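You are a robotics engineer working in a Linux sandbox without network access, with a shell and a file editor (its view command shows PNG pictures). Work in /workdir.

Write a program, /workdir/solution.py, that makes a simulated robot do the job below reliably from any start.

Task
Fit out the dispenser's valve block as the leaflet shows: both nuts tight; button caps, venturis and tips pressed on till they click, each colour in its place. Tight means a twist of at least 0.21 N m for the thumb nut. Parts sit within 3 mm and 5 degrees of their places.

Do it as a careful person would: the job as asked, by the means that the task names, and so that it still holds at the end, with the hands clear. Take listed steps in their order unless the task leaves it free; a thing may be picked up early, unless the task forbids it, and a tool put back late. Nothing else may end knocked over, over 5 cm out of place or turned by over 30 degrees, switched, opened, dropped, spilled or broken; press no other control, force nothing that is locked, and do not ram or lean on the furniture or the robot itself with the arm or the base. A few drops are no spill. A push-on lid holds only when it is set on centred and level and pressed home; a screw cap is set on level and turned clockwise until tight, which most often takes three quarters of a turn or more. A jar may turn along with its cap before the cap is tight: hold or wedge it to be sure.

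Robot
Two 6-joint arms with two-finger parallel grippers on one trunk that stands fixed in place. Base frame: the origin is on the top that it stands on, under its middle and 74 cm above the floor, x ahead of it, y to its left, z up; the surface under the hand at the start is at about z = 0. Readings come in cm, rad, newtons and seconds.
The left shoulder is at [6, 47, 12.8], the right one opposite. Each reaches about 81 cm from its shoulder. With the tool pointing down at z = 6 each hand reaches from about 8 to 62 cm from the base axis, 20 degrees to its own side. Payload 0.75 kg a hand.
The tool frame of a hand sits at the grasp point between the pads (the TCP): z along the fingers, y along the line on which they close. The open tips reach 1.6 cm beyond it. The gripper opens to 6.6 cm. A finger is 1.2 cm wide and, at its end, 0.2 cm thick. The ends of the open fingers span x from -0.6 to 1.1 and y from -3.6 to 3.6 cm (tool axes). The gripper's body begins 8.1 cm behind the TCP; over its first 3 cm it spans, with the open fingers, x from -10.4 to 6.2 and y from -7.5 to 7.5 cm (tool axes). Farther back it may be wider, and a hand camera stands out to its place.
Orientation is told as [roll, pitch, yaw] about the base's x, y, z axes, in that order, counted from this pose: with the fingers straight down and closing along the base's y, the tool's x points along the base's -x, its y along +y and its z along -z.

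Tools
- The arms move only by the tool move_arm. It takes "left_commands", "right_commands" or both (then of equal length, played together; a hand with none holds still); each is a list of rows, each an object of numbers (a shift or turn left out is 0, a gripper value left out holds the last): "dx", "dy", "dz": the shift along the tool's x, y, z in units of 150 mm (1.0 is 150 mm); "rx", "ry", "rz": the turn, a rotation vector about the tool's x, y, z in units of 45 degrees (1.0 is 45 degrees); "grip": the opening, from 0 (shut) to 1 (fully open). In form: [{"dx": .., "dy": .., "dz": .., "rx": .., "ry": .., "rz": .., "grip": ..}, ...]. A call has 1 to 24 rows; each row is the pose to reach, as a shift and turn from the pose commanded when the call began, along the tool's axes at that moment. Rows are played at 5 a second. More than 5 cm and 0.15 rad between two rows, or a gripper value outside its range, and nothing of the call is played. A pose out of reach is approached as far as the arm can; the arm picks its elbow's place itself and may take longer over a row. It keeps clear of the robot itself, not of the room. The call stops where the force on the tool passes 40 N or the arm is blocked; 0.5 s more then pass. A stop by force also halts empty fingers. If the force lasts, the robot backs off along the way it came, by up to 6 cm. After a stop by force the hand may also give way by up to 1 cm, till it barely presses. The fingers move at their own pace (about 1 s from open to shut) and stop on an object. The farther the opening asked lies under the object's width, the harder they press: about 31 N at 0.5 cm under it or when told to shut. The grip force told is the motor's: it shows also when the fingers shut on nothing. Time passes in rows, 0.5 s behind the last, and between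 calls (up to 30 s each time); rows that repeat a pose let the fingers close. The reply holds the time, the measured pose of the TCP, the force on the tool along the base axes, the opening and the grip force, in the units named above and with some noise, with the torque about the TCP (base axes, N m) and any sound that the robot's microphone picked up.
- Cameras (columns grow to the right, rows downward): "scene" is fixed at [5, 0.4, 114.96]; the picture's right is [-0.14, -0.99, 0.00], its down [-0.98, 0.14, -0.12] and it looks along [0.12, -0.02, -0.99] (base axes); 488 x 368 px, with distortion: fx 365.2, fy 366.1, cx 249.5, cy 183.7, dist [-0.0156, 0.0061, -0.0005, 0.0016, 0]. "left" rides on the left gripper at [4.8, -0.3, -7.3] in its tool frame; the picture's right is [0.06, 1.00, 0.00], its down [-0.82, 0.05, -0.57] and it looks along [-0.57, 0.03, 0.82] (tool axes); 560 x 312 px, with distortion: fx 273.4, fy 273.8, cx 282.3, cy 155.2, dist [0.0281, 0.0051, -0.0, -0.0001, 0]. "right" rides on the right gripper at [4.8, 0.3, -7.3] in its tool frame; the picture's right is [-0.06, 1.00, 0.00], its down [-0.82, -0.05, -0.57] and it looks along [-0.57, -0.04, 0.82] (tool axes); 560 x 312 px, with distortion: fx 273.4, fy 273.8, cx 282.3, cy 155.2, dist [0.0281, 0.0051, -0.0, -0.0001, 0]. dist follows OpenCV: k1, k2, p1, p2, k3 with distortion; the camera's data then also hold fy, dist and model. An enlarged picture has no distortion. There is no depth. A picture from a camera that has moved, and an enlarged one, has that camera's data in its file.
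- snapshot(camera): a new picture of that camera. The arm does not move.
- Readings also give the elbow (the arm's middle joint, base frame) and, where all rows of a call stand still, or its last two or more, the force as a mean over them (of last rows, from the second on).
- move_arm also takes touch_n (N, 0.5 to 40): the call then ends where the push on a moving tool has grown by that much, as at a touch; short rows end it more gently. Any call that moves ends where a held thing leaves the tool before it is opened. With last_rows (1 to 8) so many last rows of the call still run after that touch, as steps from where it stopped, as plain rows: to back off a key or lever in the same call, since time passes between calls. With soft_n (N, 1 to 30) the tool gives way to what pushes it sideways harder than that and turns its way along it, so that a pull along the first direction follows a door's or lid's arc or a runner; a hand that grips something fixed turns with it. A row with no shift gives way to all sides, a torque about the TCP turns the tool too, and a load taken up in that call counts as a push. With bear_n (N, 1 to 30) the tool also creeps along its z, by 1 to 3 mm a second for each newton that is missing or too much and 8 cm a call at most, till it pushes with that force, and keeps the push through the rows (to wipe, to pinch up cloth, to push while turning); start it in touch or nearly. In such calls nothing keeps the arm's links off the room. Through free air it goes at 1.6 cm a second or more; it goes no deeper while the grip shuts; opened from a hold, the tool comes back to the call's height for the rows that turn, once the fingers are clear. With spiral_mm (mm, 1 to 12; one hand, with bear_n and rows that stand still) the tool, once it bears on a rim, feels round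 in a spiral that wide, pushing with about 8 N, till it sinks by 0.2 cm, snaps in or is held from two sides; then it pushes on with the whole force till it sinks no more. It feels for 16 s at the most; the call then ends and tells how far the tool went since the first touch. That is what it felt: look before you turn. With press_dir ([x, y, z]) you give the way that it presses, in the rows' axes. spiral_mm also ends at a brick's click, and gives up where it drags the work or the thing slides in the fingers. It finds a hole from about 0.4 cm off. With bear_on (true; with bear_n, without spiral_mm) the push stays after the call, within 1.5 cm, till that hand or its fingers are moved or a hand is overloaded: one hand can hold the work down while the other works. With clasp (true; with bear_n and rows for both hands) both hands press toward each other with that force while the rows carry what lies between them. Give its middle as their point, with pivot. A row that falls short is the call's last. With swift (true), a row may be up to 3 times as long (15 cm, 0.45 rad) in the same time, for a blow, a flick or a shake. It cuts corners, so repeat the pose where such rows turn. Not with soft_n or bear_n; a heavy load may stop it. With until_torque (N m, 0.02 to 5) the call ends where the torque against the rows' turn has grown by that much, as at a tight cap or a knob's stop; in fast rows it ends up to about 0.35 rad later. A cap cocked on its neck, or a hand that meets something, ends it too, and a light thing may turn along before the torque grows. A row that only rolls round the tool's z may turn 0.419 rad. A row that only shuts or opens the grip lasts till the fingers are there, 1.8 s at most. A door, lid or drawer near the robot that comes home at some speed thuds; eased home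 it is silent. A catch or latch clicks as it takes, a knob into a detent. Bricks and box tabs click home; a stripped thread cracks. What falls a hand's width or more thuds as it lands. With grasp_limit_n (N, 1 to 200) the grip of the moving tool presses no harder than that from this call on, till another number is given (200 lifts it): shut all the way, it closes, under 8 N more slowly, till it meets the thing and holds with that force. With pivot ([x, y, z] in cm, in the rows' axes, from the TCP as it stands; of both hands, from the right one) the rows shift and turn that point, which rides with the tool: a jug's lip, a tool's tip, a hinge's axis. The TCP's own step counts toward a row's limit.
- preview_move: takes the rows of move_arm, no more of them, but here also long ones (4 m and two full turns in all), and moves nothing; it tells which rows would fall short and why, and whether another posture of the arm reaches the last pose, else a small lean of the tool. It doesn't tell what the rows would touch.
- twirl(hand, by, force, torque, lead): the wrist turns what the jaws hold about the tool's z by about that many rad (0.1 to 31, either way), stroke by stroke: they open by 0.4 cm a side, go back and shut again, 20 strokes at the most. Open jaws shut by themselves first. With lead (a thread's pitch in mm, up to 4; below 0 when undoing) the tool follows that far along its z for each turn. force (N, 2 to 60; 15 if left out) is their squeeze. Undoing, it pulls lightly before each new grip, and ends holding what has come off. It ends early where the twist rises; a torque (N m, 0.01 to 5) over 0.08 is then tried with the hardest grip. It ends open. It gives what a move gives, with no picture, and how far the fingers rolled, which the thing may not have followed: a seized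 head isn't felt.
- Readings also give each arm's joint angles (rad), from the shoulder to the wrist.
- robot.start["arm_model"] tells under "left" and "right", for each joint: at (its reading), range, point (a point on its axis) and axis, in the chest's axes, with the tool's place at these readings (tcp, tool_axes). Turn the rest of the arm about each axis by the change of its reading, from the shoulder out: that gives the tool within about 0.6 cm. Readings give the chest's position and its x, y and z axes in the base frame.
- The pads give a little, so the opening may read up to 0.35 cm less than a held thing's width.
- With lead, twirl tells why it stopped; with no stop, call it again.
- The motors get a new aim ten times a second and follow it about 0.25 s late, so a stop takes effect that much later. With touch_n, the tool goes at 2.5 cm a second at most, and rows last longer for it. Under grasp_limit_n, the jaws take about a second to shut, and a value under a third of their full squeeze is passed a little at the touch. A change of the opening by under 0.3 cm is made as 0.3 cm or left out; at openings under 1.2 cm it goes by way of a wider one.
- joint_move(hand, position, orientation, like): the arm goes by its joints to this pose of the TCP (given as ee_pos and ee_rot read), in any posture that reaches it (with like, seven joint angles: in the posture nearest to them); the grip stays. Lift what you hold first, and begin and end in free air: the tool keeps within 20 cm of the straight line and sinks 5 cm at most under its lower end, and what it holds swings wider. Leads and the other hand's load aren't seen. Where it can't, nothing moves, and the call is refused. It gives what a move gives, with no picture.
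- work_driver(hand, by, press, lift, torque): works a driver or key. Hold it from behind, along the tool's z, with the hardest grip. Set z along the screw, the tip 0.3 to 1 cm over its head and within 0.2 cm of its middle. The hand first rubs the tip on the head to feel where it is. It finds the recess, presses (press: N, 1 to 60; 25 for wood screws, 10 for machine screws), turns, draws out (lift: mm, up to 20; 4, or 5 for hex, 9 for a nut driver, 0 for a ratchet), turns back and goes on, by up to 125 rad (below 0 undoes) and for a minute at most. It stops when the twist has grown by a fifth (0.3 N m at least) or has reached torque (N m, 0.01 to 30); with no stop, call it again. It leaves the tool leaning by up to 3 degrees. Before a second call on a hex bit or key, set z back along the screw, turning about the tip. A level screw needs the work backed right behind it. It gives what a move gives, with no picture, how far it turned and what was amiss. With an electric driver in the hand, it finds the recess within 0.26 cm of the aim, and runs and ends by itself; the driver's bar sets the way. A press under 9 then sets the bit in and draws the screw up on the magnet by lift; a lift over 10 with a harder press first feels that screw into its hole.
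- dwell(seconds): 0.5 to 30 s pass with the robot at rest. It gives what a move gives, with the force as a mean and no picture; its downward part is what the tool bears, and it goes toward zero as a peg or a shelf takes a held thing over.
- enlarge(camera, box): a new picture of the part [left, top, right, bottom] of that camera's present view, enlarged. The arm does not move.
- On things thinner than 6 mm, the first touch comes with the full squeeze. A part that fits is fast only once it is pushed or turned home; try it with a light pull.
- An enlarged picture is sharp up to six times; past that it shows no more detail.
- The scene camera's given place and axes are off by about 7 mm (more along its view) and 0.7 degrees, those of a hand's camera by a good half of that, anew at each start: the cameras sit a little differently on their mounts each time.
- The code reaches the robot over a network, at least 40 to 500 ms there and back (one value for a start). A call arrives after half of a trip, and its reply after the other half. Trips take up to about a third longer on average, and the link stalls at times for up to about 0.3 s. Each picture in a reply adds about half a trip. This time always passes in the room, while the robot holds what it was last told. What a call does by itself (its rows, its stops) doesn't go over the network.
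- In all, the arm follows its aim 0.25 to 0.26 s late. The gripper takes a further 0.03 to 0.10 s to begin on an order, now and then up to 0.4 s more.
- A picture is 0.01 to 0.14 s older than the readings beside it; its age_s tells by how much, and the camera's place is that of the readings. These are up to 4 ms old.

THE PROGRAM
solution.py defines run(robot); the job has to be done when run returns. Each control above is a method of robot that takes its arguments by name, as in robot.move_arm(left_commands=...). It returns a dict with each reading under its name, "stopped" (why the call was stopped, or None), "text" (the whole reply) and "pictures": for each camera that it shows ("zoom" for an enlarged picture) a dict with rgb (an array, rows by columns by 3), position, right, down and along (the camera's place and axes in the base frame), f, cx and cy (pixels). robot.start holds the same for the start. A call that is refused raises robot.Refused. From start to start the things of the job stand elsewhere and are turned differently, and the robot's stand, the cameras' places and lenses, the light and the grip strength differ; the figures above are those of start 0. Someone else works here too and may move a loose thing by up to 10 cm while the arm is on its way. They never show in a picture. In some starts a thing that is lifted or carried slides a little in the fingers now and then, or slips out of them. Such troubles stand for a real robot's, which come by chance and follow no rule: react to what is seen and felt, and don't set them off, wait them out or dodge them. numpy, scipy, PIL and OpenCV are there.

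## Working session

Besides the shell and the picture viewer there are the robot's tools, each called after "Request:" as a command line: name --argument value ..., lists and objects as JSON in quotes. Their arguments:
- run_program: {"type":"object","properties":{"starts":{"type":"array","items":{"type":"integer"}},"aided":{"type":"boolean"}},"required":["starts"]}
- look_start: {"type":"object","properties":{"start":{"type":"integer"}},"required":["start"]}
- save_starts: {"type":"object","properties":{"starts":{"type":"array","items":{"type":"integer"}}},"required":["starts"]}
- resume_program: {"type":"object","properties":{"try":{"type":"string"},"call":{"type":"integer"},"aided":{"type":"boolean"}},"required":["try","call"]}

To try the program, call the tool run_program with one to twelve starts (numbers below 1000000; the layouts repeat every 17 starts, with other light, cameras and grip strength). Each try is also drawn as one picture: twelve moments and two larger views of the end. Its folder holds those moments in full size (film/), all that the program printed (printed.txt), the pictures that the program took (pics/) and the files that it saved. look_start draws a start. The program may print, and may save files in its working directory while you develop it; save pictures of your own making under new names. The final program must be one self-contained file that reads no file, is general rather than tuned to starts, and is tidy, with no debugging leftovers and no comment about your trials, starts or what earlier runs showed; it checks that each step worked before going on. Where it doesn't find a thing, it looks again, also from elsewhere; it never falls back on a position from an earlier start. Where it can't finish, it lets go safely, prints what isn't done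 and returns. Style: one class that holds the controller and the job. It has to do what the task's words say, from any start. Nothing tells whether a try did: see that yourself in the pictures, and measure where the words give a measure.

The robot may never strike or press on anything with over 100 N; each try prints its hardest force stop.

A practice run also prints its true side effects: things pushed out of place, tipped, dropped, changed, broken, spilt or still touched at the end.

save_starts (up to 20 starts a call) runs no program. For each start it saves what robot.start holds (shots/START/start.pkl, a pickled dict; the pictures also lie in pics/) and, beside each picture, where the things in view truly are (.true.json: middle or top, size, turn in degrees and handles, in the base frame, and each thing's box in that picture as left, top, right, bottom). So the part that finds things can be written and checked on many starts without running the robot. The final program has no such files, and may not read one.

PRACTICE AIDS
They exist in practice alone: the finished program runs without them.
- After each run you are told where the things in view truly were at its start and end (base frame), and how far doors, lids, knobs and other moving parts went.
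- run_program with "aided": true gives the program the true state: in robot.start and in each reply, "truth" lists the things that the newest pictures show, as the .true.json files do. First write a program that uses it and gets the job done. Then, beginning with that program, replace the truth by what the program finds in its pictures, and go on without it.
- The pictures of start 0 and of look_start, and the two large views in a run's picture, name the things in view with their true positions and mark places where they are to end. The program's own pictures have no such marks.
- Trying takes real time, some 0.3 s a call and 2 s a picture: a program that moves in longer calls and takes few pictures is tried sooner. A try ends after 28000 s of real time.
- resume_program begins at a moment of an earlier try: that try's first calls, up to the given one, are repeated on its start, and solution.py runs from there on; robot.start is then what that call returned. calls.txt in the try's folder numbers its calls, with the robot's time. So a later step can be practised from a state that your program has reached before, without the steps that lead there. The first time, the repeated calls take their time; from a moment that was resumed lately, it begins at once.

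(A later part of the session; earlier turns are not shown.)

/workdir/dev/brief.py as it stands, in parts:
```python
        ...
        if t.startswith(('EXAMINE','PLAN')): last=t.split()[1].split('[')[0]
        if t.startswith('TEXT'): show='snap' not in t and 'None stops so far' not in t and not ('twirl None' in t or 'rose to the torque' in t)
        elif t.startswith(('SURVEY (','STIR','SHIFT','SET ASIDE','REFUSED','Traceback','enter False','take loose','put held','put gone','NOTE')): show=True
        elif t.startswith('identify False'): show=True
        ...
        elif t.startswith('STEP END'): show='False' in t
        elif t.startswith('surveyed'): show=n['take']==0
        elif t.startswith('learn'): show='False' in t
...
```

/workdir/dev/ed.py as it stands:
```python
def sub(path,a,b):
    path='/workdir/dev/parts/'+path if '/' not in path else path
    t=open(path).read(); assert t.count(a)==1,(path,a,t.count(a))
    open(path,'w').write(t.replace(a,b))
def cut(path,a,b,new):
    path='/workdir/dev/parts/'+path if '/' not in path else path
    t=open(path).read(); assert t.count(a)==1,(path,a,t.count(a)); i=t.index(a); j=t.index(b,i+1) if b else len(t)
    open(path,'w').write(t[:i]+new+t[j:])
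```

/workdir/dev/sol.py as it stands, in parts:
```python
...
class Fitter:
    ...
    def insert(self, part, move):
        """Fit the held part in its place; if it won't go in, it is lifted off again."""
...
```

```bash
cd /workdir && python - <<'E'
import sys; sys.path.insert(0,'dev')
from ed import *
b='/workdir/dev/brief.py'
sub(b,"""'rose to the torque' in t)""","""'torque grew' in t)""")
sub(b,"""elif t.startswith(('SURVEY (','STIR','SHIFT','SET ASIDE','REFUSED','Traceback','enter False','take loose','put held','put gone','NOTE')): show=True""","""elif t.startswith(('SURVEY (','SHIFT','SET ASIDE','REFUSED','Traceback','enter False','take loose','put held','put gone','NOTE')): show='route 5' not in t and t!='SURVEY () {}'
        elif t.startswith('STIR'): n['stir']=n.get('stir',0)+1""")
sub(b,"""show=n['take']==0""","""show=n['take']==0 and '2 True 19' not in t""")
E
python tmp/id.py all 033_start5 | sed 's/  */ /g' | cut -c1-130 | awk 'NR%2==0'
```

```text
start5 136 strainer/pale[55.5 30.2 1.3]^:0.85 -> ^ slant 0.21 ^@1:0.97 v@1:0.39 0.3s
start5 192 strainer/pale[19.9 28.9 1.4]^:0.79 -> ^ slant 0.29 ^@1:0.98 v@1:0.4 L90@1:0.32 L60@1:0.31 1.9s
start5 250 nut/black[ 50.4 -12.9 0.8]^:0.76 -> ^ slant 0.59 ^@1:0.93 v@1:0.68 0.9s
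start5 425 cap/blue[ 49.6 -23.2 0.9]^:0.90 -> ^ slant 0.58 ^@1:0.88 v@1:0.71 L-150@1:0.6 L-180@1:0.59 2.2s
start5 498 cap/yellow[50.9 -1. 0.9]^:0.86 -> ^ slant 0.64 ^@1:0.87 v@1:0.78 L-150@1:0.71 L-180@1:0.6 2.2s
start5 629 cap/yellow[ 22.2 -20.9 0.8]^:0.86 -> ^ slant 0.53 ^@1:0.91 v@1:0.72 L-90@1:0.54 L90@1:0.54 2.2s
start5 694 venturi/black[23.7 49.8 1.1]L-45:0.84 -> L-44 slant 0.21 L-30@1:0.92 L120@1:0.25 L150@1:0.25 0.8s
start5 758 venturi/black[14.2 19.8 1.3]L45:0.82 -> L45 slant 0.26 L60@1:0.68 L30@2:0.56 L-150@1:0.22 L-120@1:0.22 1.0s
start5 852 venturi/black[46. 27.3 1.1]L90:0.78 -> L88 slant 0.29 L90@1:0.89 L-30@1:0.38 L-60@1:0.37 L0@1:0.34 3.8s
start5 898 tip/purple[ 26.2 -35.5 0.8]L150:0.91 -> L149 slant 0.23 L150@1:0.92 L-30@1:0.53 0.6s
start5 986 tip/pink[ 47.1 -39.2 0.9]L89:0.90 -> L89 slant 0.28 L90@1:0.96 L90@0:0.76 L-90@1:0.56 L60@1:0.47 1.2s
start5 1095 tip/orange[ 40.5 -44.3 0.7]L-160:0.79 -> L-160 slant 0.29 L-150@1:0.82 L30@1:0.58 0.7s
```

Request:
run_program --starts '[9,10,11,12,13,14,16,17,20,24,25,32]' --aided true

```text
start 9: the program ran to its end; ended at 1738 s after 1051 calls; force stops 0; side effects: none; picture: runs/034_start9/film.png
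truly, at the start (base frame, cm): inlet strainer middle [37.7, 8.1, 1.4], turned 124.0 degrees; inlet strainer middle [41.2, 12.8, 1.4], turned 120.0 degrees; inlet strainer middle [36.4, 37.8, 1.4], turned 165.0 degrees; inlet strainer middle [48.4, 12.8, 1.4], turned -5.0 degrees; retaining plate middle [45.2, -7.2, 1.8], turned -89.0 degrees; venturi middle [22.6, 39.5, 1.2], turned -149.0 degrees; metering tip middle [26.1, -40.8, 0.7], turned -82.0 degrees; button cap middle [21.9, -28.5, 0.9], turned -135.0 degrees; venturi middle [22.4, 15.6, 1.2], turned -39.0 degrees; metering tip middle [48.1, -35.5, 0.7], turned -56.0 degrees; button cap middle [47.9, -49.5, 0.9], turned -157.0 degrees; venturi middle [19.2, 31.9, 1.2], turned 3.0 degrees; metering tip middle [21.8, -37.0, 0.7], turned -60.0 degrees; button cap middle [31.4, -44.7, 2.7], turned 111.0 degrees; venturi middle [25.3, 25.9, 1.2], turned 174.0 degrees; metering tip middle [37.6, -11.4, 0.8], turned 88.0 degrees
truly, at the end (base frame, cm): inlet strainer middle [33.5, -3.2, 5.5], turned 155.0 degrees; inlet strainer middle [33.5, -9.8, 5.5], turned 165.0 degrees; inlet strainer middle [33.5, -16.4, 5.5], turned 108.0 degrees; inlet strainer middle [33.5, 3.4, 5.5], turned 54.0 degrees; retaining plate middle [32.1, -6.5, 7.3], turned -90.0 degrees; venturi middle [27.2, -3.2, 6.9], turned 135.0 degrees; metering tip middle [23.9, 3.4, 5.6], turned 52.0 degrees; button cap middle [30.8, 3.4, 8.8], turned -150.0 degrees; venturi middle [27.2, -9.8, 6.9], turned 178.0 degrees; metering tip middle [23.9, -3.2, 5.6], turned -5.0 degrees; button cap middle [30.8, -3.2, 8.8], turned 173.0 degrees; venturi middle [27.2, -16.4, 6.9], turned 18.0 degrees; metering tip middle [23.9, -9.8, 5.6], turned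 178.0 degrees; button cap middle [30.8, -9.8, 8.8], turned 156.0 degrees; venturi middle [27.2, 3.4, 6.9], turned 16.0 degrees; metering tip middle [23.9, -16.4, 5.6], turned -20.0 degrees
The valve block is fitted out.

start 10: the program ran to its end; ended at 1921 s after 1293 calls; force stops 0; side effects: none; picture: runs/034_start10/film.png
truly, at the start (base frame, cm): inlet strainer middle [57.6, 24.2, 1.4], turned -158.0 degrees; inlet strainer middle [24.5, 27.2, 1.4], turned -113.0 degrees; inlet strainer middle [63.6, 16.6, 1.4], turned -41.0 degrees; inlet strainer middle [15.2, 12.8, 1.4], turned 160.0 degrees; retaining plate middle [44.3, -6.3, 1.8], turned -85.0 degrees; venturi middle [27.2, 44.1, 1.2], turned -17.0 degrees; metering tip middle [35.0, -24.1, 0.8], turned -86.0 degrees; button cap middle [49.5, -39.0, 0.9], turned 14.0 degrees; venturi middle [18.9, 35.5, 1.2], turned 141.0 degrees; metering tip middle [48.8, -26.9, 0.7], turned -34.0 degrees; button cap middle [50.3, -47.1, 0.9], turned -125.0 degrees; venturi middle [51.3, 18.5, 1.2], turned 120.0 degrees; metering tip middle [49.9, -30.5, 0.8], turned -21.0 degrees; button cap middle [22.5, -25.3, 0.9], turned -63.0 degrees; venturi middle [57.1, 30.3, 1.2], turned 106.0 degrees; metering tip middle [26.6, -28.2, 0.7], turned -143.0 degrees
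truly, at the end (base frame, cm): inlet strainer middle [33.5, 3.4, 5.5], turned -157.0 degrees; inlet strainer middle [33.5, -9.8, 5.5], turned -84.0 degrees; retaining plate middle [32.2, -6.4, 7.3], turned -90.0 degrees; venturi middle [27.2, -16.4, 6.9], turned -12.0 degrees; metering tip middle [23.9, 3.4, 5.6], turned 70.0 degrees; button cap middle [30.8, 3.4, 8.8], turned 45.0 degrees; venturi middle [27.2, -9.8, 6.9], turned 175.0 degrees; metering tip middle [23.9, -3.2, 5.6], turned -5.0 degrees; button cap middle [30.8, -3.2, 8.8], turned -169.0 degrees; venturi middle [27.2, 3.4, 6.9], turned 105.0 degrees; metering tip middle [23.9, -9.8, 5.6], turned -96.0 degrees; button cap middle [30.8, -9.8, 8.8], turned 28.0 degrees; venturi middle [27.2, -3.2, 6.9], turned 135.0 degrees; metering tip middle [23.9, -16.4, 5.6], turned 20.0 degrees; button cap middle [30.8, -16.4, 8.8], turned -9.0 degrees; thumb nut middle [32.1, -21.1, 8.4], turned -10.0 degrees
The valve block is fitted out.

start 11: the program ran to its end; ended at 2149 s after 1309 calls; force stops 0; side effects: none; picture: runs/034_start11/film.png
truly, at the start (base frame, cm): inlet strainer middle [49.2, 15.5, 1.4], turned 60.0 degrees; inlet strainer middle [50.7, 30.5, 1.4], turned 55.0 degrees; inlet strainer middle [51.0, 10.1, 1.4], turned 93.0 degrees; inlet strainer middle [37.4, 12.3, 1.4], turned -37.0 degrees; retaining plate middle [43.2, -9.4, 1.8], turned -89.0 degrees; venturi middle [18.4, 17.4, 1.2], turned 171.0 degrees; metering tip middle [36.6, -18.3, 0.7], turned 174.0 degrees; button cap middle [25.7, -47.6, 0.9], turned 28.0 degrees; venturi middle [20.9, 25.1, 1.2], turned 4.0 degrees; metering tip middle [25.5, -41.7, 0.7], turned 174.0 degrees;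 button cap middle [41.6, -50.8, 1.3], turned 177.0 degrees; venturi middle [28.9, 14.2, 1.2], turned 163.0 degrees; metering tip middle [26.4, -38.1, 0.8], turned -78.0 degrees; button cap middle [50.3, -7.3, 0.9], turned -98.0 degrees; venturi middle [44.1, 10.8, 1.2], turned 2.0 degrees; button cap middle [50.6, -14.8, 0.9], turned 25.0 degrees
truly, at the end (base frame, cm): inlet strainer middle [33.5, 3.4, 5.5], turned 104.0 degrees; inlet strainer middle [33.5, -9.8, 5.5], turned -13.0 degrees; inlet strainer middle [33.5, -3.2, 5.5], turned 77.0 degrees; inlet strainer middle [33.5, -16.4, 5.5], turned -113.0 degrees; retaining plate middle [32.0, -6.6, 7.3], turned -90.0 degrees; venturi middle [27.2, -3.2, 6.9], turned 3.0 degrees; metering tip middle [23.9, 3.4, 5.6], turned 0.0 degrees; button cap middle [30.8, 3.4, 8.8], turned 12.0 degrees; venturi middle [27.2, -9.8, 6.9], turned 167.0 degrees; metering tip middle [23.9, -3.2, 5.6], turned 18.0 degrees; button cap middle [30.8, -3.2, 8.8], turned -12.0 degrees; venturi middle [27.2, -16.4, 6.9], turned -137.0 degrees; metering tip middle [23.9, -9.8, 5.6], turned -33.0 degrees; button cap middle [30.8, -9.8, 8.8], turned -144.0 degrees; venturi middle [27.2, 3.4, 6.9], turned -3.0 degrees; metering tip middle [23.9, -16.4, 5.6], turned -83.0 degrees
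The valve block is fitted out.

start 12: the program ran to its end; ended at 2021 s after 1125 calls; force stops 0; side effects: none; picture: runs/034_start12/film.png
truly, at the start (base frame, cm): inlet strainer middle [14.6, 20.2, 1.4], turned 18.0 degrees; inlet strainer middle [12.9, 12.4, 1.4], turned -65.0 degrees; inlet strainer middle [45.1, 40.1, 1.4], turned -128.0 degrees; inlet strainer middle [56.9, 30.3, 1.4], turned 39.0 degrees; retaining plate middle [44.5, -6.5, 1.8], turned -90.0 degrees; venturi middle [30.2, 43.3, 1.2], turned -178.0 degrees; metering tip middle [33.1, -26.3, 0.8], turned 14.0 degrees; venturi middle [56.1, 20.0, 1.2], turned -18.0 degrees; metering tip middle [52.3, -34.7, 0.8], turned -150.0 degrees; button cap middle [35.7, -36.5, 2.7], turned -70.0 degrees; metering tip middle [48.4, -35.9, 0.7], turned -34.0 degrees; button cap middle [41.1, -42.3, 2.7], turned 65.0 degrees; venturi middle [17.6, 30.5, 1.2], turned -93.0 degrees; metering tip middle [21.4, -46.0, 0.7], turned -71.0 degrees; button cap middle [38.9, -16.5, 0.9], turned -3.0 degrees; thumb nut middle [24.1, -26.7, 0.8], turned -42.0 degrees
truly, at the end (base frame, cm): inlet strainer middle [33.5, -9.8, 5.5], turned -170.0 degrees; inlet strainer middle [33.5, -3.1, 5.5], turned 68.0 degrees; retaining plate middle [32.1, -6.5, 7.3], turned -90.0 degrees; venturi middle [27.2, 3.4, 6.9], turned 44.0 degrees; metering tip middle [23.9, 3.4, 5.6], turned -130.0 degrees; button cap middle [30.8, 3.4, 8.8], turned -84.0 degrees; venturi middle [27.2, -9.8, 6.9], turned -109.0 degrees; metering tip middle [23.9, -3.2, 5.6], turned -6.0 degrees; button cap middle [30.8, -3.2, 8.8], turned -55.0 degrees; venturi middle [27.2, -16.4, 6.9], turned -8.0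 degrees; metering tip middle [23.9, -9.8, 5.6], turned -47.0 degrees; button cap middle [30.8, -9.8, 8.8], turned 21.0 degrees; venturi middle [27.2, -3.2, 6.9], turned 11.0 degrees; metering tip middle [23.9, -16.4, 5.6], turned -24.0 degrees; button cap middle [30.8, -16.4, 8.8], turned -93.0 degrees; thumb nut middle [32.1, 8.1, 8.4], turned -130.0 degrees
The valve block is fitted out.

start 13: the program ran to its end; ended at 1985 s after 1134 calls; force stops 0; side effects: none; picture: runs/034_start13/film.png
truly, at the start (base frame, cm): inlet strainer middle [14.9, 25.4, 1.4], turned -45.0 degrees; inlet strainer middle [17.9, 6.2, 1.4], turned 57.0 degrees; inlet strainer middle [21.6, 13.4, 1.4], turned -177.0 degrees; inlet strainer middle [11.8, 34.5, 1.4], turned -115.0 degrees; retaining plate middle [43.0, -8.3, 1.8], turned -89.0 degrees; venturi middle [17.2, 16.5, 1.2], turned 81.0 degrees; metering tip middle [23.9, -51.2, 0.7], turned -45.0 degrees; button cap middle [21.7, -26.9, 0.9], turned 123.0 degrees; venturi middle [54.6, 22.7, 1.1], turned 84.0 degrees; button cap middle [28.5, -29.9, 2.7], turned -85.0 degrees; venturi middle [49.0, 12.4, 1.2], turned -27.0 degrees; metering tip middle [23.0, -47.5, 0.7], turned -169.0 degrees; button cap middle [32.7, -42.3, 2.7], turned -79.0 degrees; metering tip middle [20.5, -21.7, 0.8], turned -120.0 degrees; button cap middle [41.0, -52.7, 0.9], turned -143.0 degrees; thumb nut middle [51.2, -39.5, 0.8], turned -147.0 degrees
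truly, at the end (base frame, cm): retaining plate middle [32.0, -6.6, 7.3], turned -90.0 degrees; venturi middle [27.2, -9.8, 6.9], turned 35.0 degrees; metering tip middle [23.9, 3.4, 5.6], turned 87.0 degrees; button cap middle [30.8, 3.4, 8.8], turned 108.0 degrees; venturi middle [27.2, -3.2, 6.9], turned 57.0 degrees; metering tip middle [23.9, -3.2, 5.7], turned 86.0 degrees; button cap middle [30.8, -3.2, 8.8], turned -55.0 degrees; venturi middle [27.2, 3.4, 6.9], turned 77.0 degrees; metering tip middle [23.9, -9.8, 5.6], turned -51.0 degrees; button cap middle [30.8, -9.8, 8.8], turned -108.0 degrees; venturi middle [27.2, -16.4, 6.9], turned -60.0 degrees; metering tip middle [24.0, -16.4, 5.6], turned 6.0 degrees; button cap middle [30.8, -16.4, 8.8], turned -128.0 degrees; thumb nut middle [32.1, -21.1, 8.4], turned 125.0 degrees; thumb nut middle [32.1, 8.1, 8.4], turned 38.0 degrees; tip board middle [35.3, -37.1, 0.9], turned -93.0 degrees
The valve block is fitted out.

start 14: the program ran to its end; ended at 2854 s after 1649 calls; force stops 0; side effects: none; picture: runs/034_start14/film.png
truly, at the start (base frame, cm): inlet strainer middle [33.9, 41.4, 1.4], turned 115.0 degrees; inlet strainer middle [55.2, 22.7, 1.4], turned 156.0 degrees; inlet strainer middle [40.5, 13.3, 1.4], turned -131.0 degrees; inlet strainer middle [47.7, 36.7, 1.4], turned -41.0 degrees; retaining plate middle [42.7, -8.8, 1.8], turned -90.0 degrees; venturi middle [18.4, 19.5, 1.2], turned 26.0 degrees; metering tip middle [51.6, -32.1, 0.7], turned -30.0 degrees; button cap middle [34.1, -40.7, 2.7], turned 4.0 degrees; venturi middle [52.5, 28.5, 1.2], turned -56.0 degrees; metering tip middle [22.6, -27.5, 0.7], turned -103.0 degrees; button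 cap middle [39.4, -52.2, 0.9], turned -149.0 degrees; venturi middle [16.4, 37.5, 1.2], turned 111.0 degrees; metering tip middle [35.7, -51.7, 0.8], turned 25.0 degrees; button cap middle [49.5, -37.8, 0.9], turned 126.0 degrees; venturi middle [47.7, 21.1, 1.2], turned -101.0 degrees; metering tip middle [23.2, -39.4, 0.7], turned -68.0 degrees
truly, at the end (base frame, cm): inlet strainer middle [33.5, -3.2, 5.5], turned 160.0 degrees; inlet strainer middle [33.5, -9.8, 5.5], turned -173.0 degrees; inlet strainer middle [33.5, -16.4, 5.5], turned -12.0 degrees; retaining plate middle [32.1, -6.5, 7.3], turned -90.0 degrees; venturi middle [18.4, 19.5, 1.2], turned 26.0 degrees; metering tip middle [51.6, -32.1, 0.7], turned -30.0 degrees; button cap middle [34.1, -40.7, 2.7], turned 4.0 degrees; venturi middle [52.5, 28.5, 1.2], turned -56.0 degrees; metering tip middle [22.6, -27.5, 0.7], turned -103.0 degrees; button cap middle [39.4, -52.2, 0.9], turned -149.0 degrees; venturi middle [16.4, 37.5, 1.2], turned 111.0 degrees; metering tip middle [35.7, -51.7, 0.8], turned 25.0 degrees; button cap middle [49.5, -37.8, 0.9], turned 126.0 degrees; venturi middle [47.7, 21.1, 1.2], turned -101.0 degrees; metering tip middle [23.2, -39.4, 0.7], turned -68.0 degrees; button cap middle [27.4, -32.3, 0.9], turned 41.0 degrees
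Not fitted: 1 x nut, 4 x cap, 4 x venturi, 4 x tip

start 16: the program ran to its end; ended at 1776 s after 1032 calls; force stops 0; side effects: none; picture: runs/034_start16/film.png
truly, at the start (base frame, cm): inlet strainer middle [35.9, 23.2, 1.4], turned 10.0 degrees; inlet strainer middle [51.6, 37.0, 1.4], turned -27.0 degrees; inlet strainer middle [22.5, 24.4, 1.4], turned -108.0 degrees; retaining plate middle [44.5, 3.5, 1.8], turned -90.0 degrees; venturi middle [53.1, 46.3, 1.2], turned 106.0 degrees; metering tip middle [36.1, -41.3, 0.8], turned 112.0 degrees; button cap middle [45.6, -39.8, 0.9], turned 105.0 degrees; venturi middle [13.9, 25.0, 1.2], turned 96.0 degrees; metering tip middle [38.5, -11.1, 0.8], turned -34.0 degrees; button cap middle [22.7, -26.8, 0.9], turned -69.0 degrees; venturi middle [30.3, 50.1, 1.2], turned 119.0 degrees; metering tip middle [51.1, -31.2, 0.8], turned -22.0 degrees; button cap middle [24.3, -35.6, 0.9], turned -152.0 degrees; venturi middle [49.1, 28.8, 1.2], turned -123.0 degrees; metering tip middle [39.8, -15.9, 0.8], turned -5.0 degrees; button cap middle [48.5, -24.6, 0.9], turned 3.0 degrees
truly, at the end (base frame, cm): inlet strainer middle [33.5, 6.8, 5.5], turned 23.0 degrees; inlet strainer middle [33.5, 13.4, 5.5], turned 18.0 degrees; retaining plate middle [32.1, 3.5, 7.3], turned -90.0 degrees; venturi middle [27.2, 6.8, 6.9], turned 150.0 degrees; metering tip middle [23.9, 13.4, 5.7], turned 135.0 degrees; button cap middle [30.8, 13.4, 8.8], turned 74.0 degrees; venturi middle [27.2, -6.4, 6.9], turned 39.0 degrees; metering tip middle [23.9, 6.8, 5.6], turned 26.0 degrees; button cap middle [30.8, 6.8, 8.8], turned -53.0 degrees; venturi middle [27.2, 13.4, 6.9], turned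 60.0 degrees; metering tip middle [23.9, 0.2, 5.6], turned -93.0 degrees; button cap middle [30.8, 0.2, 8.8], turned -152.0 degrees; venturi middle [27.2, 0.2, 6.9], turned 27.0 degrees; metering tip middle [23.9, -6.4, 5.6], turned 18.0 degrees; button cap middle [30.8, -6.4, 8.8], turned 45.0 degrees; thumb nut middle [32.1, -11.1, 8.4], turned 104.0 degrees
The valve block is fitted out.

start 17: the program ran to its end; ended at 1543 s after 904 calls; force stops 0; side effects: none; picture: runs/034_start17/film.png
truly, at the start (base frame, cm): inlet strainer middle [12.5, 28.2, 1.4], turned -7.0 degrees; inlet strainer middle [45.1, 23.9, 1.4], turned -120.0 degrees; inlet strainer middle [18.3, 11.8, 1.4], turned -115.0 degrees; inlet strainer middle [23.0, 33.2, 1.4], turned 42.0 degrees; retaining plate middle [45.8, -5.1, 1.8], turned -91.0 degrees; venturi middle [38.1, 40.4, 1.2], turned 161.0 degrees; metering tip middle [25.0, -54.0, 0.8], turned -155.0 degrees; button cap middle [29.2, -43.4, 2.7], turned 95.0 degrees; venturi middle [35.3, 13.9, 1.2], turned 70.0 degrees; metering tip middle [39.7, -25.1, 0.8], turned -40.0 degrees; button cap middle [33.6, -27.2, 1.3], turned 36.0 degrees; metering tip middle [23.8, -27.8, 0.8], turned -49.0 degrees; button cap middle [29.2, -52.3, 0.9], turned 156.0 degrees; venturi middle [60.8, 25.3, 1.2], turned 62.0 degrees; metering tip middle [26.3, -46.9, 0.8], turned -122.0 degrees; button cap middle [53.0, -36.2, 0.9], turned 149.0 degrees
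truly, at the end (base frame, cm): inlet strainer middle [33.5, -9.8, 5.5], turned -151.0 degrees; inlet strainer middle [33.5, -16.4, 5.5], turned -122.0 degrees; retaining plate middle [32.2, -6.4, 7.3], turned -90.0 degrees; venturi middle [38.1, 40.4, 1.2], turned 161.0 degrees; metering tip middle [25.0, -54.0, 0.8], turned -155.0 degrees; button cap middle [30.8, 3.4, 8.8], turned 79.0 degrees; venturi middle [35.3, 13.9, 1.2], turned 70.0 degrees; metering tip middle [39.7, -25.1, 0.8], turned -40.0 degrees; button cap middle [16.8, -25.4, 0.9], turned -80.0 degrees; venturi middle [52.6, 19.2, 1.2], turned -79.0 degrees; metering tip middle [21.4, -34.2, 0.8], turned -90.0 degrees; button cap middle [30.8, -9.8, 8.8], turned -50.0 degrees; venturi middle [60.8, 25.3, 1.2], turned 62.0 degrees; metering tip middle [26.3, -46.9, 0.8], turned -122.0 degrees; button cap middle [30.8, -16.4, 8.8], turned 133.0 degrees; thumb nut middle [32.1, 8.1, 8.4], turned -97.0 degrees
Not fitted: 1 x cap, 4 x venturi, 4 x tip

start 20: the program ran to its end; ended at 1655 s after 1036 calls; force stops 0; side effects: none; picture: runs/034_start20/film.png
truly, at the start (base frame, cm): inlet strainer middle [28.3, 46.0, 1.4], turned -28.0 degrees; inlet strainer middle [45.2, 32.4, 1.4], turned -33.0 degrees; inlet strainer middle [33.6, 13.2, 1.4], turned -168.0 degrees; inlet strainer middle [23.3, 17.7, 1.4], turned 47.0 degrees; retaining plate middle [44.5, -6.5, 1.8], turned -90.0 degrees; venturi middle [45.5, 45.2, 1.2], turned -110.0 degrees; metering tip middle [48.2, -41.0, 0.8], turned -159.0 degrees; button cap middle [26.4, -44.2, 0.9], turned -78.0 degrees; venturi middle [55.1, 22.4, 1.2], turned 40.0 degrees; metering tip middle [37.7, -7.6, 0.7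], turned -140.0 degrees; button cap middle [40.8, -54.6, 0.9], turned -90.0 degrees; venturi middle [16.1, 28.1, 1.2], turned 120.0 degrees; metering tip middle [35.9, -53.0, 0.8], turned -78.0 degrees; button cap middle [29.5, -54.0, 0.9], turned -39.0 degrees; venturi middle [15.0, 36.2, 1.2], turned -156.0 degrees; button cap middle [48.2, -49.1, 0.9], turned -178.0 degrees
truly, at the end (base frame, cm): inlet strainer middle [33.5, 3.4, 5.5], turned 13.0 degrees; inlet strainer middle [33.5, -16.4, 5.5], turned 148.0 degrees; retaining plate middle [32.2, -6.5, 7.3], turned -90.0 degrees; venturi middle [27.2, 3.4, 6.9], turned 136.0 degrees; metering tip middle [23.9, 3.4, 5.6], turned -30.0 degrees; button cap middle [30.8, 3.4, 8.8], turned -152.0 degrees; venturi middle [27.2, -3.2, 6.9], turned 78.0 degrees; metering tip middle [23.9, -3.2, 5.6], turned -11.0 degrees; button cap middle [30.8, -3.2, 8.8], turned -29.0 degrees; venturi middle [27.2, -9.8, 6.9], turned 44.0 degrees; button cap middle [30.8, -9.8, 8.8], turned 22.0 degrees; button cap middle [30.8, -16.4, 8.8], turned -73.0 degrees; thumb nut middle [32.1, 8.1, 8.4], turned 141.0 degrees; thumb nut middle [32.1, -21.1, 8.4], turned -55.0 degrees; tip board middle [36.5, -39.0, 0.9], turned -90.0 degrees; venturi board middle [36.5, 26.0, 0.9], turned -90.0 degrees
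The valve block is fitted out.

start 24: the program ran to its end; ended at 2019 s after 1247 calls; force stops 0; side effects: none; picture: runs/034_start24/film.png
truly, at the start (base frame, cm): inlet strainer middle [20.7, 51.2, 1.4], turned 28.0 degrees; inlet strainer middle [55.0, 33.2, 1.4], turned -21.0 degrees; inlet strainer middle [12.7, 34.0, 1.4], turned 76.0 degrees; inlet strainer middle [27.8, 27.5, 1.4], turned 142.0 degrees; retaining plate middle [46.5, 1.7, 1.8], turned -82.0 degrees; venturi middle [22.1, 21.3, 1.2], turned -3.0 degrees; metering tip middle [36.6, -9.5, 0.7], turned 179.0 degrees; button cap middle [46.1, -19.7, 0.9], turned -76.0 degrees; venturi middle [46.1, 38.3, 1.2], turned -12.0 degrees; metering tip middle [23.3, -28.0, 0.7], turned -147.0 degrees; button cap middle [32.4, -45.5, 1.3], turned 171.0 degrees; venturi middle [12.6, 21.3, 1.2], turned 105.0 degrees; metering tip middle [52.2, -27.3, 0.8], turned 12.0 degrees; button cap middle [39.8, -33.5, 2.7], turned -112.0 degrees; venturi middle [52.2, 44.4, 1.2], turned -3.0 degrees; metering tip middle [50.6, -22.9, 0.7], turned -7.0 degrees
truly, at the end (base frame, cm): inlet strainer middle [33.5, 6.8, 5.5], turned 9.0 degrees; inlet strainer middle [33.5, 13.4, 5.5], turned -173.0 degrees; retaining plate middle [32.0, 3.6, 7.3], turned -90.0 degrees; venturi middle [27.2, 0.2, 6.9], turned 42.0 degrees; metering tip middle [14.5, -5.9, 0.8], turned 0.0 degrees; button cap middle [30.8, 13.4, 8.8], turned -91.0 degrees; venturi middle [27.2, -6.4, 6.9], turned 67.0 degrees; metering tip middle [23.9, 6.8, 5.6], turned -121.0 degrees; button cap middle [30.8, 6.8, 8.8], turned -171.0 degrees; venturi middle [27.2, 6.8, 6.9], turned 49.0 degrees; metering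 tip middle [23.9, 0.2, 5.6], turned -1.0 degrees; button cap middle [30.8, 0.2, 8.8], turned -157.0 degrees; venturi middle [27.2, 13.4, 6.9], turned 78.0 degrees; metering tip middle [23.9, -6.4, 5.6], turned 12.0 degrees; button cap middle [30.8, -6.4, 8.8], turned -98.0 degrees; thumb nut middle [32.1, 18.1, 8.4], turned 141.0 degrees
Not fitted: 1 x tip

start 25: the program ran to its end; ended at 1595 s after 956 calls; force stops 0; side effects: none; picture: runs/034_start25/film.png
truly, at the start (base frame, cm): inlet strainer middle [21.2, 43.9, 1.4], turned 48.0 degrees; inlet strainer middle [46.5, 33.0, 1.4], turned -30.0 degrees; inlet strainer middle [30.5, 10.4, 1.4], turned -151.0 degrees; retaining plate middle [32.2, -11.2, 1.8], turned -85.0 degrees; venturi middle [15.6, 31.6, 1.2], turned 101.0 degrees; button cap middle [30.8, -44.2, 2.7], turned -23.0 degrees; venturi middle [44.0, 43.3, 1.2], turned -154.0 degrees; metering tip middle [36.6, -35.9, 0.8], turned -107.0 degrees; button cap middle [40.2, -25.3, 0.9], turned 2.0 degrees; venturi middle [39.0, 16.6, 1.2], turned -99.0 degrees; metering tip middle [12.0, -23.9, 0.8], turned 65.0 degrees; venturi middle [1.6, 25.6, 1.2], turned 34.0 degrees; metering tip middle [38.4, -40.2, 0.8], turned -13.0 degrees; thumb nut middle [37.6, -48.1, 0.8], turned -174.0 degrees; thumb nut middle [19.9, -52.1, 0.8], turned -61.0 degrees; plate rest middle [32.2, -11.2, 0.7], turned -85.0 degrees
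truly, at the end (base frame, cm): inlet strainer middle [23.5, -3.2, 5.5], turned -91.0 degrees; retaining plate middle [22.2, -6.4, 7.3], turned -90.0 degrees; venturi middle [17.2, -3.2, 6.9], turned 105.0 degrees; metering tip middle [13.9, 3.4, 5.6], turned -33.0 degrees; button cap middle [20.8, 3.4, 8.8], turned 21.0 degrees; venturi middle [17.2, 3.4, 6.9], turned -15.0 degrees; metering tip middle [13.9, -3.2, 5.6], turned -50.0 degrees; venturi middle [17.2, -9.8, 6.9], turned -48.0 degrees; metering tip middle [13.9, -9.8, 5.7], turned 96.0 degrees; metering tip middle [13.9, -16.4, 5.6], turned -120.0 degrees; button cap middle [20.8, -16.4, 8.8], turned 111.0 degrees; thumb nut middle [22.1, -21.1, 8.4], turned -131.0 degrees; thumb nut middle [22.1, 8.1, 8.4], turned -52.0 degrees; tip board middle [25.6, -40.4, 0.9], turned -90.0 degrees; venturi board middle [26.5, 26.0, 0.9], turned -90.0 degrees; brush segment middle [23.9, 75.0, 2.6], turned 3.0 degrees
The valve block is fitted out.

start 32: the program ran to its end; ended at 1821 s after 1127 calls; force stops 0; side effects: none; picture: runs/034_start32/film.png
truly, at the start (base frame, cm): inlet strainer middle [46.1, 31.0, 1.4], turned -72.0 degrees; inlet strainer middle [41.5, 48.6, 1.4], turned -16.0 degrees; inlet strainer middle [16.0, 36.3, 1.4], turned -163.0 degrees; retaining plate middle [43.3, -0.3, 1.8], turned -83.0 degrees; venturi middle [36.1, 42.4, 1.2], turned -174.0 degrees; metering tip middle [42.5, -49.3, 0.7], turned 3.0 degrees; button cap middle [25.6, -21.0, 0.9], turned -112.0 degrees; venturi middle [15.1, 24.4, 1.2], turned 31.0 degrees; metering tip middle [26.2, -31.7, 0.7], turned -125.0 degrees; button cap middle [37.3, -10.5, 0.9], turned 95.0 degrees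; venturi middle [19.9, 16.9, 1.2], turned 83.0 degrees; metering tip middle [48.0, -22.4, 0.7], turned -137.0 degrees; button cap middle [40.1, -32.8, 2.7], turned -87.0 degrees; venturi middle [51.4, 33.4, 1.2], turned -82.0 degrees; button cap middle [32.3, -31.2, 2.7], turned -68.0 degrees; thumb nut middle [39.4, -20.2, 0.8], turned -155.0 degrees
truly, at the end (base frame, cm): inlet strainer middle [33.5, 1.8, 5.5], turned -76.0 degrees; retaining plate middle [32.1, -1.5, 7.3], turned -90.0 degrees; venturi middle [27.2, -11.4, 6.9], turned -168.0 degrees; metering tip middle [23.9, 8.4, 5.6], turned -80.0 degrees; button cap middle [30.8, 8.4, 8.8], turned -82.0 degrees; venturi middle [27.2, -4.8, 6.9], turned -5.0 degrees; metering tip middle [23.9, 1.8, 5.6], turned -6.0 degrees; button cap middle [30.8, 1.8, 8.8], turned -68.0 degrees; venturi middle [27.2, 8.4, 6.9], turned 26.0 degrees; metering tip middle [23.9, -4.8, 5.6], turned 11.0 degrees; button cap middle [30.8, -4.8, 8.8], turned -116.0 degrees; venturi middle [27.2, 1.8, 6.9], turned 31.0 degrees; metering tip middle [23.9, -11.4, 5.6], turned -44.0 degrees; button cap middle [30.8, -11.4, 8.8], turned -97.0 degrees; thumb nut middle [32.1, 13.1, 8.4], turned -40.0 degrees; thumb nut middle [32.1, -16.1, 8.4], turned -129.0 degrees
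The valve block is fitted out.
```

```bash
cd /workdir
python dev/brief.py '034_start14' '034_start17' '034_start24' | cut -c1-150 | head -120
```

```text
== 034_start14
203 strainer/pale take loose [0.26, 0.25, 0.28] [0. 0. 0.] w 3.61 0.1 [-0.7, 0.1, -0.2]
213 strainer/pale take loose [0.37, 0.37, 0.37] [0. 0. 0.] w 3.61 0.1 [-1.5, -2.4, -0.5]
353 nut/black on seat 0.34 336 0.34
366 nut/black TEXT move_arm stopped in row 3 (right hand): the held thing left the tool; the commanded pose is now the measured one stopped in row 3 (
366 nut/black NOTE travel failed right [ 31.4 -20.8 11.45] [ 31.54 -21.07 12.75]
366  SURVEY () {'place': array([ 31.54, -21.07, 12.75]), 'radius': 15}
394 nut/black enter False 1.44
406 nut/black enter False 1.41
418 nut/black enter False 1.42
430 nut/black enter False 1.42
463 nut/black enter False 1.34
477 nut/black enter False 1.35
491 nut/black enter False 1.36
506 nut/black enter False 1.34
542 nut/black enter False 1.38
557 nut/black enter False 1.37
571 nut/black enter False 1.37
584 nut/black enter False 1.38
612 nut/black enter False 1.38
625 nut/black enter False 1.39
638 nut/black enter False 1.34
650 nut/black enter False 1.37
702 nut/black enter False 1.36
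715 nut/black enter False 1.37
729 nut/black enter False 1.38
742 nut/black enter False 1.36
794 nut/black enter False 1.38
808 nut/black enter False 1.36
825 nut/black enter False 1.37
837 nut/black enter False 1.36
873 nut/black enter False 1.36
885 nut/black enter False 1.35
894 nut/black enter False 1.34
907 nut/black enter False 1.38
938 nut/black enter False 1.36
950 nut/black enter False 1.36
963 nut/black enter False 1.39
977 nut/black enter False 1.37
1014 nut/black enter False 1.37
1029 nut/black enter False 1.36
1038 nut/black enter False 1.35
1050 nut/black enter False 1.35
1084 nut/black enter False 1.36
1096 nut/black enter False 1.36
1108 nut/black enter False 1.35
1120 nut/black enter False 1.36
1158 nut/black enter False 1.34
1181 nut/black enter False 1.48
1200 nut/black enter False 1.37
1212 nut/black enter False 1.35
1252 nut/black enter False 1.37
1264 nut/black enter False 1.39
1277 nut/black enter False 1.38
1291 nut/black enter False 1.38
1397  SURVEY (32, 0.1) {}
1453  SURVEY (24, 0.4) {}
1534  SURVEY (19, 0.15) {}
1648 nut/black STEP END nut False
1649  END real 1638 done 6 {'take': 26, 'put': 16, 'exam': 22, 'stir': 96}
== 034_start17
276 plate/slate in hand [0.79, 0.94] [0.08 0.08 0.67] [0.01 0.34 0.41] w 5.33
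590  revise - ['cap/green[ 17. -24.9 1.4]L-45:0.78'] + ['cap/green[ 17.3 -25.3 0.9]^:0.86']
593  PLAN cap/green[ 17.4 -25.6 0.9]v:0.86 NONE 0.3s
593  PLAN cap/green[ 17.4 -25.6 0.9]v:0.78 NONE 0.3s
643  SHIFT cap/green[ 17.4 -25.6 0.9]v:0.78
643  PLAN cap/green[ 17.4 -25.6 0.9]v:0.78 NONE 0.4s
643  SHIFT tip/teal[ 24.4 -27.8 0.7]L-135:0.84
663  PLAN cap/green[ 17.4 -25.6 0.9]v:0.86 NONE 0.3s
663  PLAN cap/green[ 17.4 -25.6 0.9]v:0.78 NONE 0.3s
663  SHIFT cap/green[ 17.4 -25.6 0.9]v:0.78
663  PLAN cap/green[ 17.4 -25.6 0.9]v:0.78 NONE 0.4s
663  SHIFT cap/green[ 17.4 -25.6 0.9]v:0.86
663  PLAN cap/green[ 17.4 -25.6 0.9]v:0.86 NONE 0.4s
663  SURVEY (32, 0.1) {}
715  revise - ['cap/blue[ 29.7 -43.6 2.7]^:0.75'] + []
715  PLAN cap/green[ 17.4 -25.6 0.9]v:0.86 NONE 0.3s
715  PLAN cap/green[ 17.4 -25.6 0.9]v:0.78 NONE 0.3s
715  SHIFT cap/green[ 17.4 -25.6 0.9]v:0.78
715  PLAN cap/green[ 17.4 -25.6 0.9]v:0.78 NONE 0.3s
715  SHIFT cap/green[ 17.4 -25.6 0.9]v:0.86
715  PLAN cap/green[ 17.4 -25.6 0.9]v:0.86 NONE 0.3s
715  SURVEY (24, 0.4) {}
794  revise - ['venturi/black[36.4 13.8 1.1]L-30:0.71'] + ['venturi/black[36.3 13.7 1.1]L-15:0.79', 'strainer/pale[ -3. -58.9 1.3]^:0.63']
794  PLAN cap/green[ 17.4 -25.6 0.9]v:0.86 NONE 0.4s
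794  PLAN cap/green[ 17.4 -25.6 0.9]v:0.78 NONE 0.3s
794  SHIFT cap/green[ 17.4 -25.6 0.9]v:0.78
794  PLAN cap/green[ 17.4 -25.6 0.9]v:0.78 NONE 0.3s
794  SHIFT cap/green[ 17.4 -25.6 0.9]v:0.86
794  PLAN cap/green[ 17.4 -25.6 0.9]v:0.86 NONE 0.3s
794  SURVEY (19, 0.15) {}
902  PLAN cap/green[ 17.4 -25.6 0.9]v:0.86 NONE 0.3s
902  PLAN cap/green[ 17.4 -25.6 0.9]v:0.78 NONE 0.3s
902  SHIFT cap/green[ 17.4 -25.6 0.9]v:0.78
902  PLAN cap/green[ 17.4 -25.6 0.9]v:0.78 NONE 0.3s
902  SHIFT cap/green[ 17.4 -25.6 0.9]v:0.86
902  PLAN cap/green[ 17.4 -25.6 0.9]v:0.86 NONE 0.3s
902 cap/green STEP END cap False
904  END real 884 [ done 10 {'take': 14, 'put': 3, 'exam': 15, 'stir': 1}
== 034_start24
112  surveyed 2 True 21
761  identify False venturi/black[44.5 37.7 2.9]L-105:0.61 [0. 0. 0.] [0.5, 0.4, 0.3]
940  PLAN tip/orange[14.1 -6. 0.4]L-90:0.86 NONE 0.4s
996  SURVEY (32, 0.1) {}
1054  revise - ['venturi/black[44.5 37.7 2.9]L-105:0.61', 'strainer/pale[12.2 34.4 1.4]v:0.75', 'venturi/black[31. 24.9 1.1]L-15:0.53'] + []
1054  PLAN tip/orange[14.1 -6. 0.4]L-90:0.86 NONE 0.4s
1054  SURVEY (24, 0.4) {}
1129  PLAN tip/orange[14.1 -6. 0.4]L-90:0.86 NONE 0.4s
1129  SURVEY (19, 0.15) {}
1246  PLAN tip/orange[14.1 -6. 0.4]L-90:0.86 NONE 0.4s
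1246 tip/orange STEP END tip False
1247  END real 1141 done 18 {'take': 35, 'put': 17, 'exam': 21, 'stir': 8}
```

```bash
cd /workdir && cat > tmp/lg.sh <<'E'
#!/bin/bash
awk -F'[][ ]' -v a=$2 -v b=$3 '$2>=a && $2<=b' /workdir/runs/$1/log.txt | sed 's/  */ /g' | grep -vE "${4:-XXXX}" | cut -c1-${5:-170}
E
chmod +x tmp/lg.sh; tmp/lg.sh 034_start14 336 368 'roll|block|nudge'; echo; tmp/lg.sh 034_start17 545 593 'block|nudge'; echo; tmp/lg.sh 034_start24 915 941 'block|nudge'; python dev/tools.py 034_start14 350 366
```

```text
[342 612] TEXT move_arm stopped in row 3 (right hand): the torque grew by the amount asked; the commanded pose is now the measured one stopped in row 3 (right hand): the 
[348 624] TEXT move_arm stopped in row 6 (right hand): the torque grew by the amount asked; the commanded pose is now the measured one stopped in row 6 (right hand): the 
[351 628] let go [2.1, 1.6, 1.2] [ 31.54 -20.98 7.33] [-0.24 0.11 57. ]
[353 628] on seat 0.34 336 0.34
[353 628] EXAMINE nut/black[ 31.8 -21.2 8.6]^:0.84
[358 633] revise - [] + []
[358 633] identify True nut/black[ 31.7 -21.1 8.4]^:0.84 [-0.03 0.14 -0.18] [0.84, 0.6, 0.5]
[358 633] PLAN nut/black[ 31.7 -21.1 8.4]^:0.84 right 0.1 1 open 4.0 way 0 turn 0 put 0 [ 31.4 -21. 7.45] [0. 0. 1.] 1 0.1s
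[365 644] take held [0.91] [-0.22 -0. -0.24] w 2.51 25.1 [9.5, 8.4, -20.9]
[366 645] TEXT move_arm stopped in row 3 (right hand): the held thing left the tool; the commanded pose is now the measured one stopped in row 3 (right hand): the held th
[366 645] NOTE travel failed right [ 31.4 -20.8 11.45] [ 31.54 -21.07 12.75]
[366 645] SURVEY () {'place': array([ 31.54, -21.07, 12.75]), 'radius': 15}

[549 965] in hand [0.92] [0. 0. 0.] [ 0.02 0.12 -0.01] w 2.48
[555 971] in hand [0.9] [-0. -0. -0.] [ 0.06 -0.04 -0.01] w 2.48
[560 979] push 6 [-0.02 0.06 -0.01] [-0.1, 0.3, 1.5] 2.48
[561 980] push 10 [ 0. 0.08 -0.05] [1.0, 0.3, 10.7] 2.48
[562 981] TEXT move_arm None heard: snap
[562 981] push 14 [-0.03 0.07 -0.14] [1.7, 3.6, 13.4] 2.48
[562 981] enter True -0.14
[565 985] let go [1.7, 3.6, 13.4] [31.56 -9.94 7.73] [ 0.04 0.03 57. ]
[567 985] on seat 0.72 227 0.01
[567 985] EXAMINE cap/green[ 34.2 -27.5 1.3]L120:0.78
[570 989] revise - [] + []
[570 989] identify True cap/green[ 34.2 -27.3 1.2]L126:0.78 [-0.04 0.13 -0.1 ] [0.93, 0.7, 0.6]
[570 989] PLAN cap/green[ 34.2 -27.3 1.2]L126:0.78 right 6.2 17 open 3.3 way 0 turn 0 put 8 [ 15.38 -23.38 1.3 ] [ 0.71 -0.71 0. ] None 0.3s
[576 998] take held [0.95] [-0.04 -0.01 -0.06] w 2.45 33.0 [0.0, 0.3, -2.2]
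[580 1006] in hand [0.93] [-0.02 -0.03 -0.01] [0.11 0.16 0.86] w 2.45
[584 1013] let go [-1.9, 0.0, 0.0] [ 15.36 -23.32 1.42] [ 40.14 -40.47 0.07]
[586 1013] put loose False [0.14] [-0.03 0.06 0.12]
[586 1013] EXAMINE cap/green[ 16. -23.9 1.4]L-45:0.78
[590 1021] revise - ['cap/green[ 17. -24.9 1.4]L-45:0.78'] + ['cap/green[ 17.3 -25.3 0.9]^:0.86']
[590 1021] identify True cap/green[ 17.4 -25.5 0.9]v:0.78 [ 0.36 -0.57 -0.49] [0.89, 0.6, 0.5]
[590 1021] identify True cap/green[ 17.4 -25.5 0.9]v:0.78 [ 0. 0. -0.02] [0.88, 0.6, 0.5]
[590 1021] identify True cap/green[ 17.4 -25.5 0.9]v:0.86 [ 0.11 -0.14 0.01] [0.86, 0.8, 0.6]
[590 1021] EXAMINE cap/green[ 17.4 -25.5 0.9]v:0.86
[593 1026] revise - [] + []
[593 1026] identify True cap/green[ 17.4 -25.6 0.9]v:0.78 [ 0.05 -0.08 0.01] [0.89, 0.6, 0.5]
[593 1026] identify True cap/green[ 17.4 -25.6 0.9]v:0.86 [ 0.07 -0.1 0.04] [0.95, 0.9, 0.6]
[593 1026] PLAN cap/green[ 17.4 -25.6 0.9]v:0.86 NONE 0.3s
[593 1026] PLAN cap/green[ 17.4 -25.6 0.9]v:0.78 NONE 0.3s
[593 1026] EXAMINE cap/blue[ 29.8 -43.5 0.9]^:0.65

[917 1480] let go [0.8, 1.0, 14.0] [23.63 0.26 4.04] [-0.23 -0.25 57. ]
[919 1480] on seat 0.73 89 -0.08
[919 1480] EXAMINE tip/orange[36.2 -9.4 0.8]L90:0.86
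[923 1489] revise - [] + []
[923 1489] identify True tip/orange[36.3 -9.4 0.8]L89:0.86 [0.07 0.03 0.06] [0.98, 0.6, 0.5]
[923 1489] PLAN tip/orange[36.3 -9.4 0.8]L89:0.86 right 11.3 15 open 4.3 way 20 turn 0 put 15 [14. -4.5 0.75] [-0. -1. 0.] None 0.4s
[930 1505] take held [0.84] [0. 0.05 0. ] w 2.88 32.8 [0.6, 0.5, -2.4]
[934 1516] in hand [0.94] [ 0.01 -0.01 0. ] [-0.11 0.01 -0.34] w 2.88
[938 1522] let go [-0.7, 0.8, 0.7] [13.92 -4.49 0.72] [ 0.2 -57. 0.02]
[940 1522] put loose True [0.72] [ 0.07 0.04 -0.3 ]
[940 1522] PLAN tip/orange[14.1 -6. 0.4]L-90:0.86 NONE 0.4s
[940 1522] EXAMINE tip/pink[ 50.5 -22.6 0.8]L83:0.84
```

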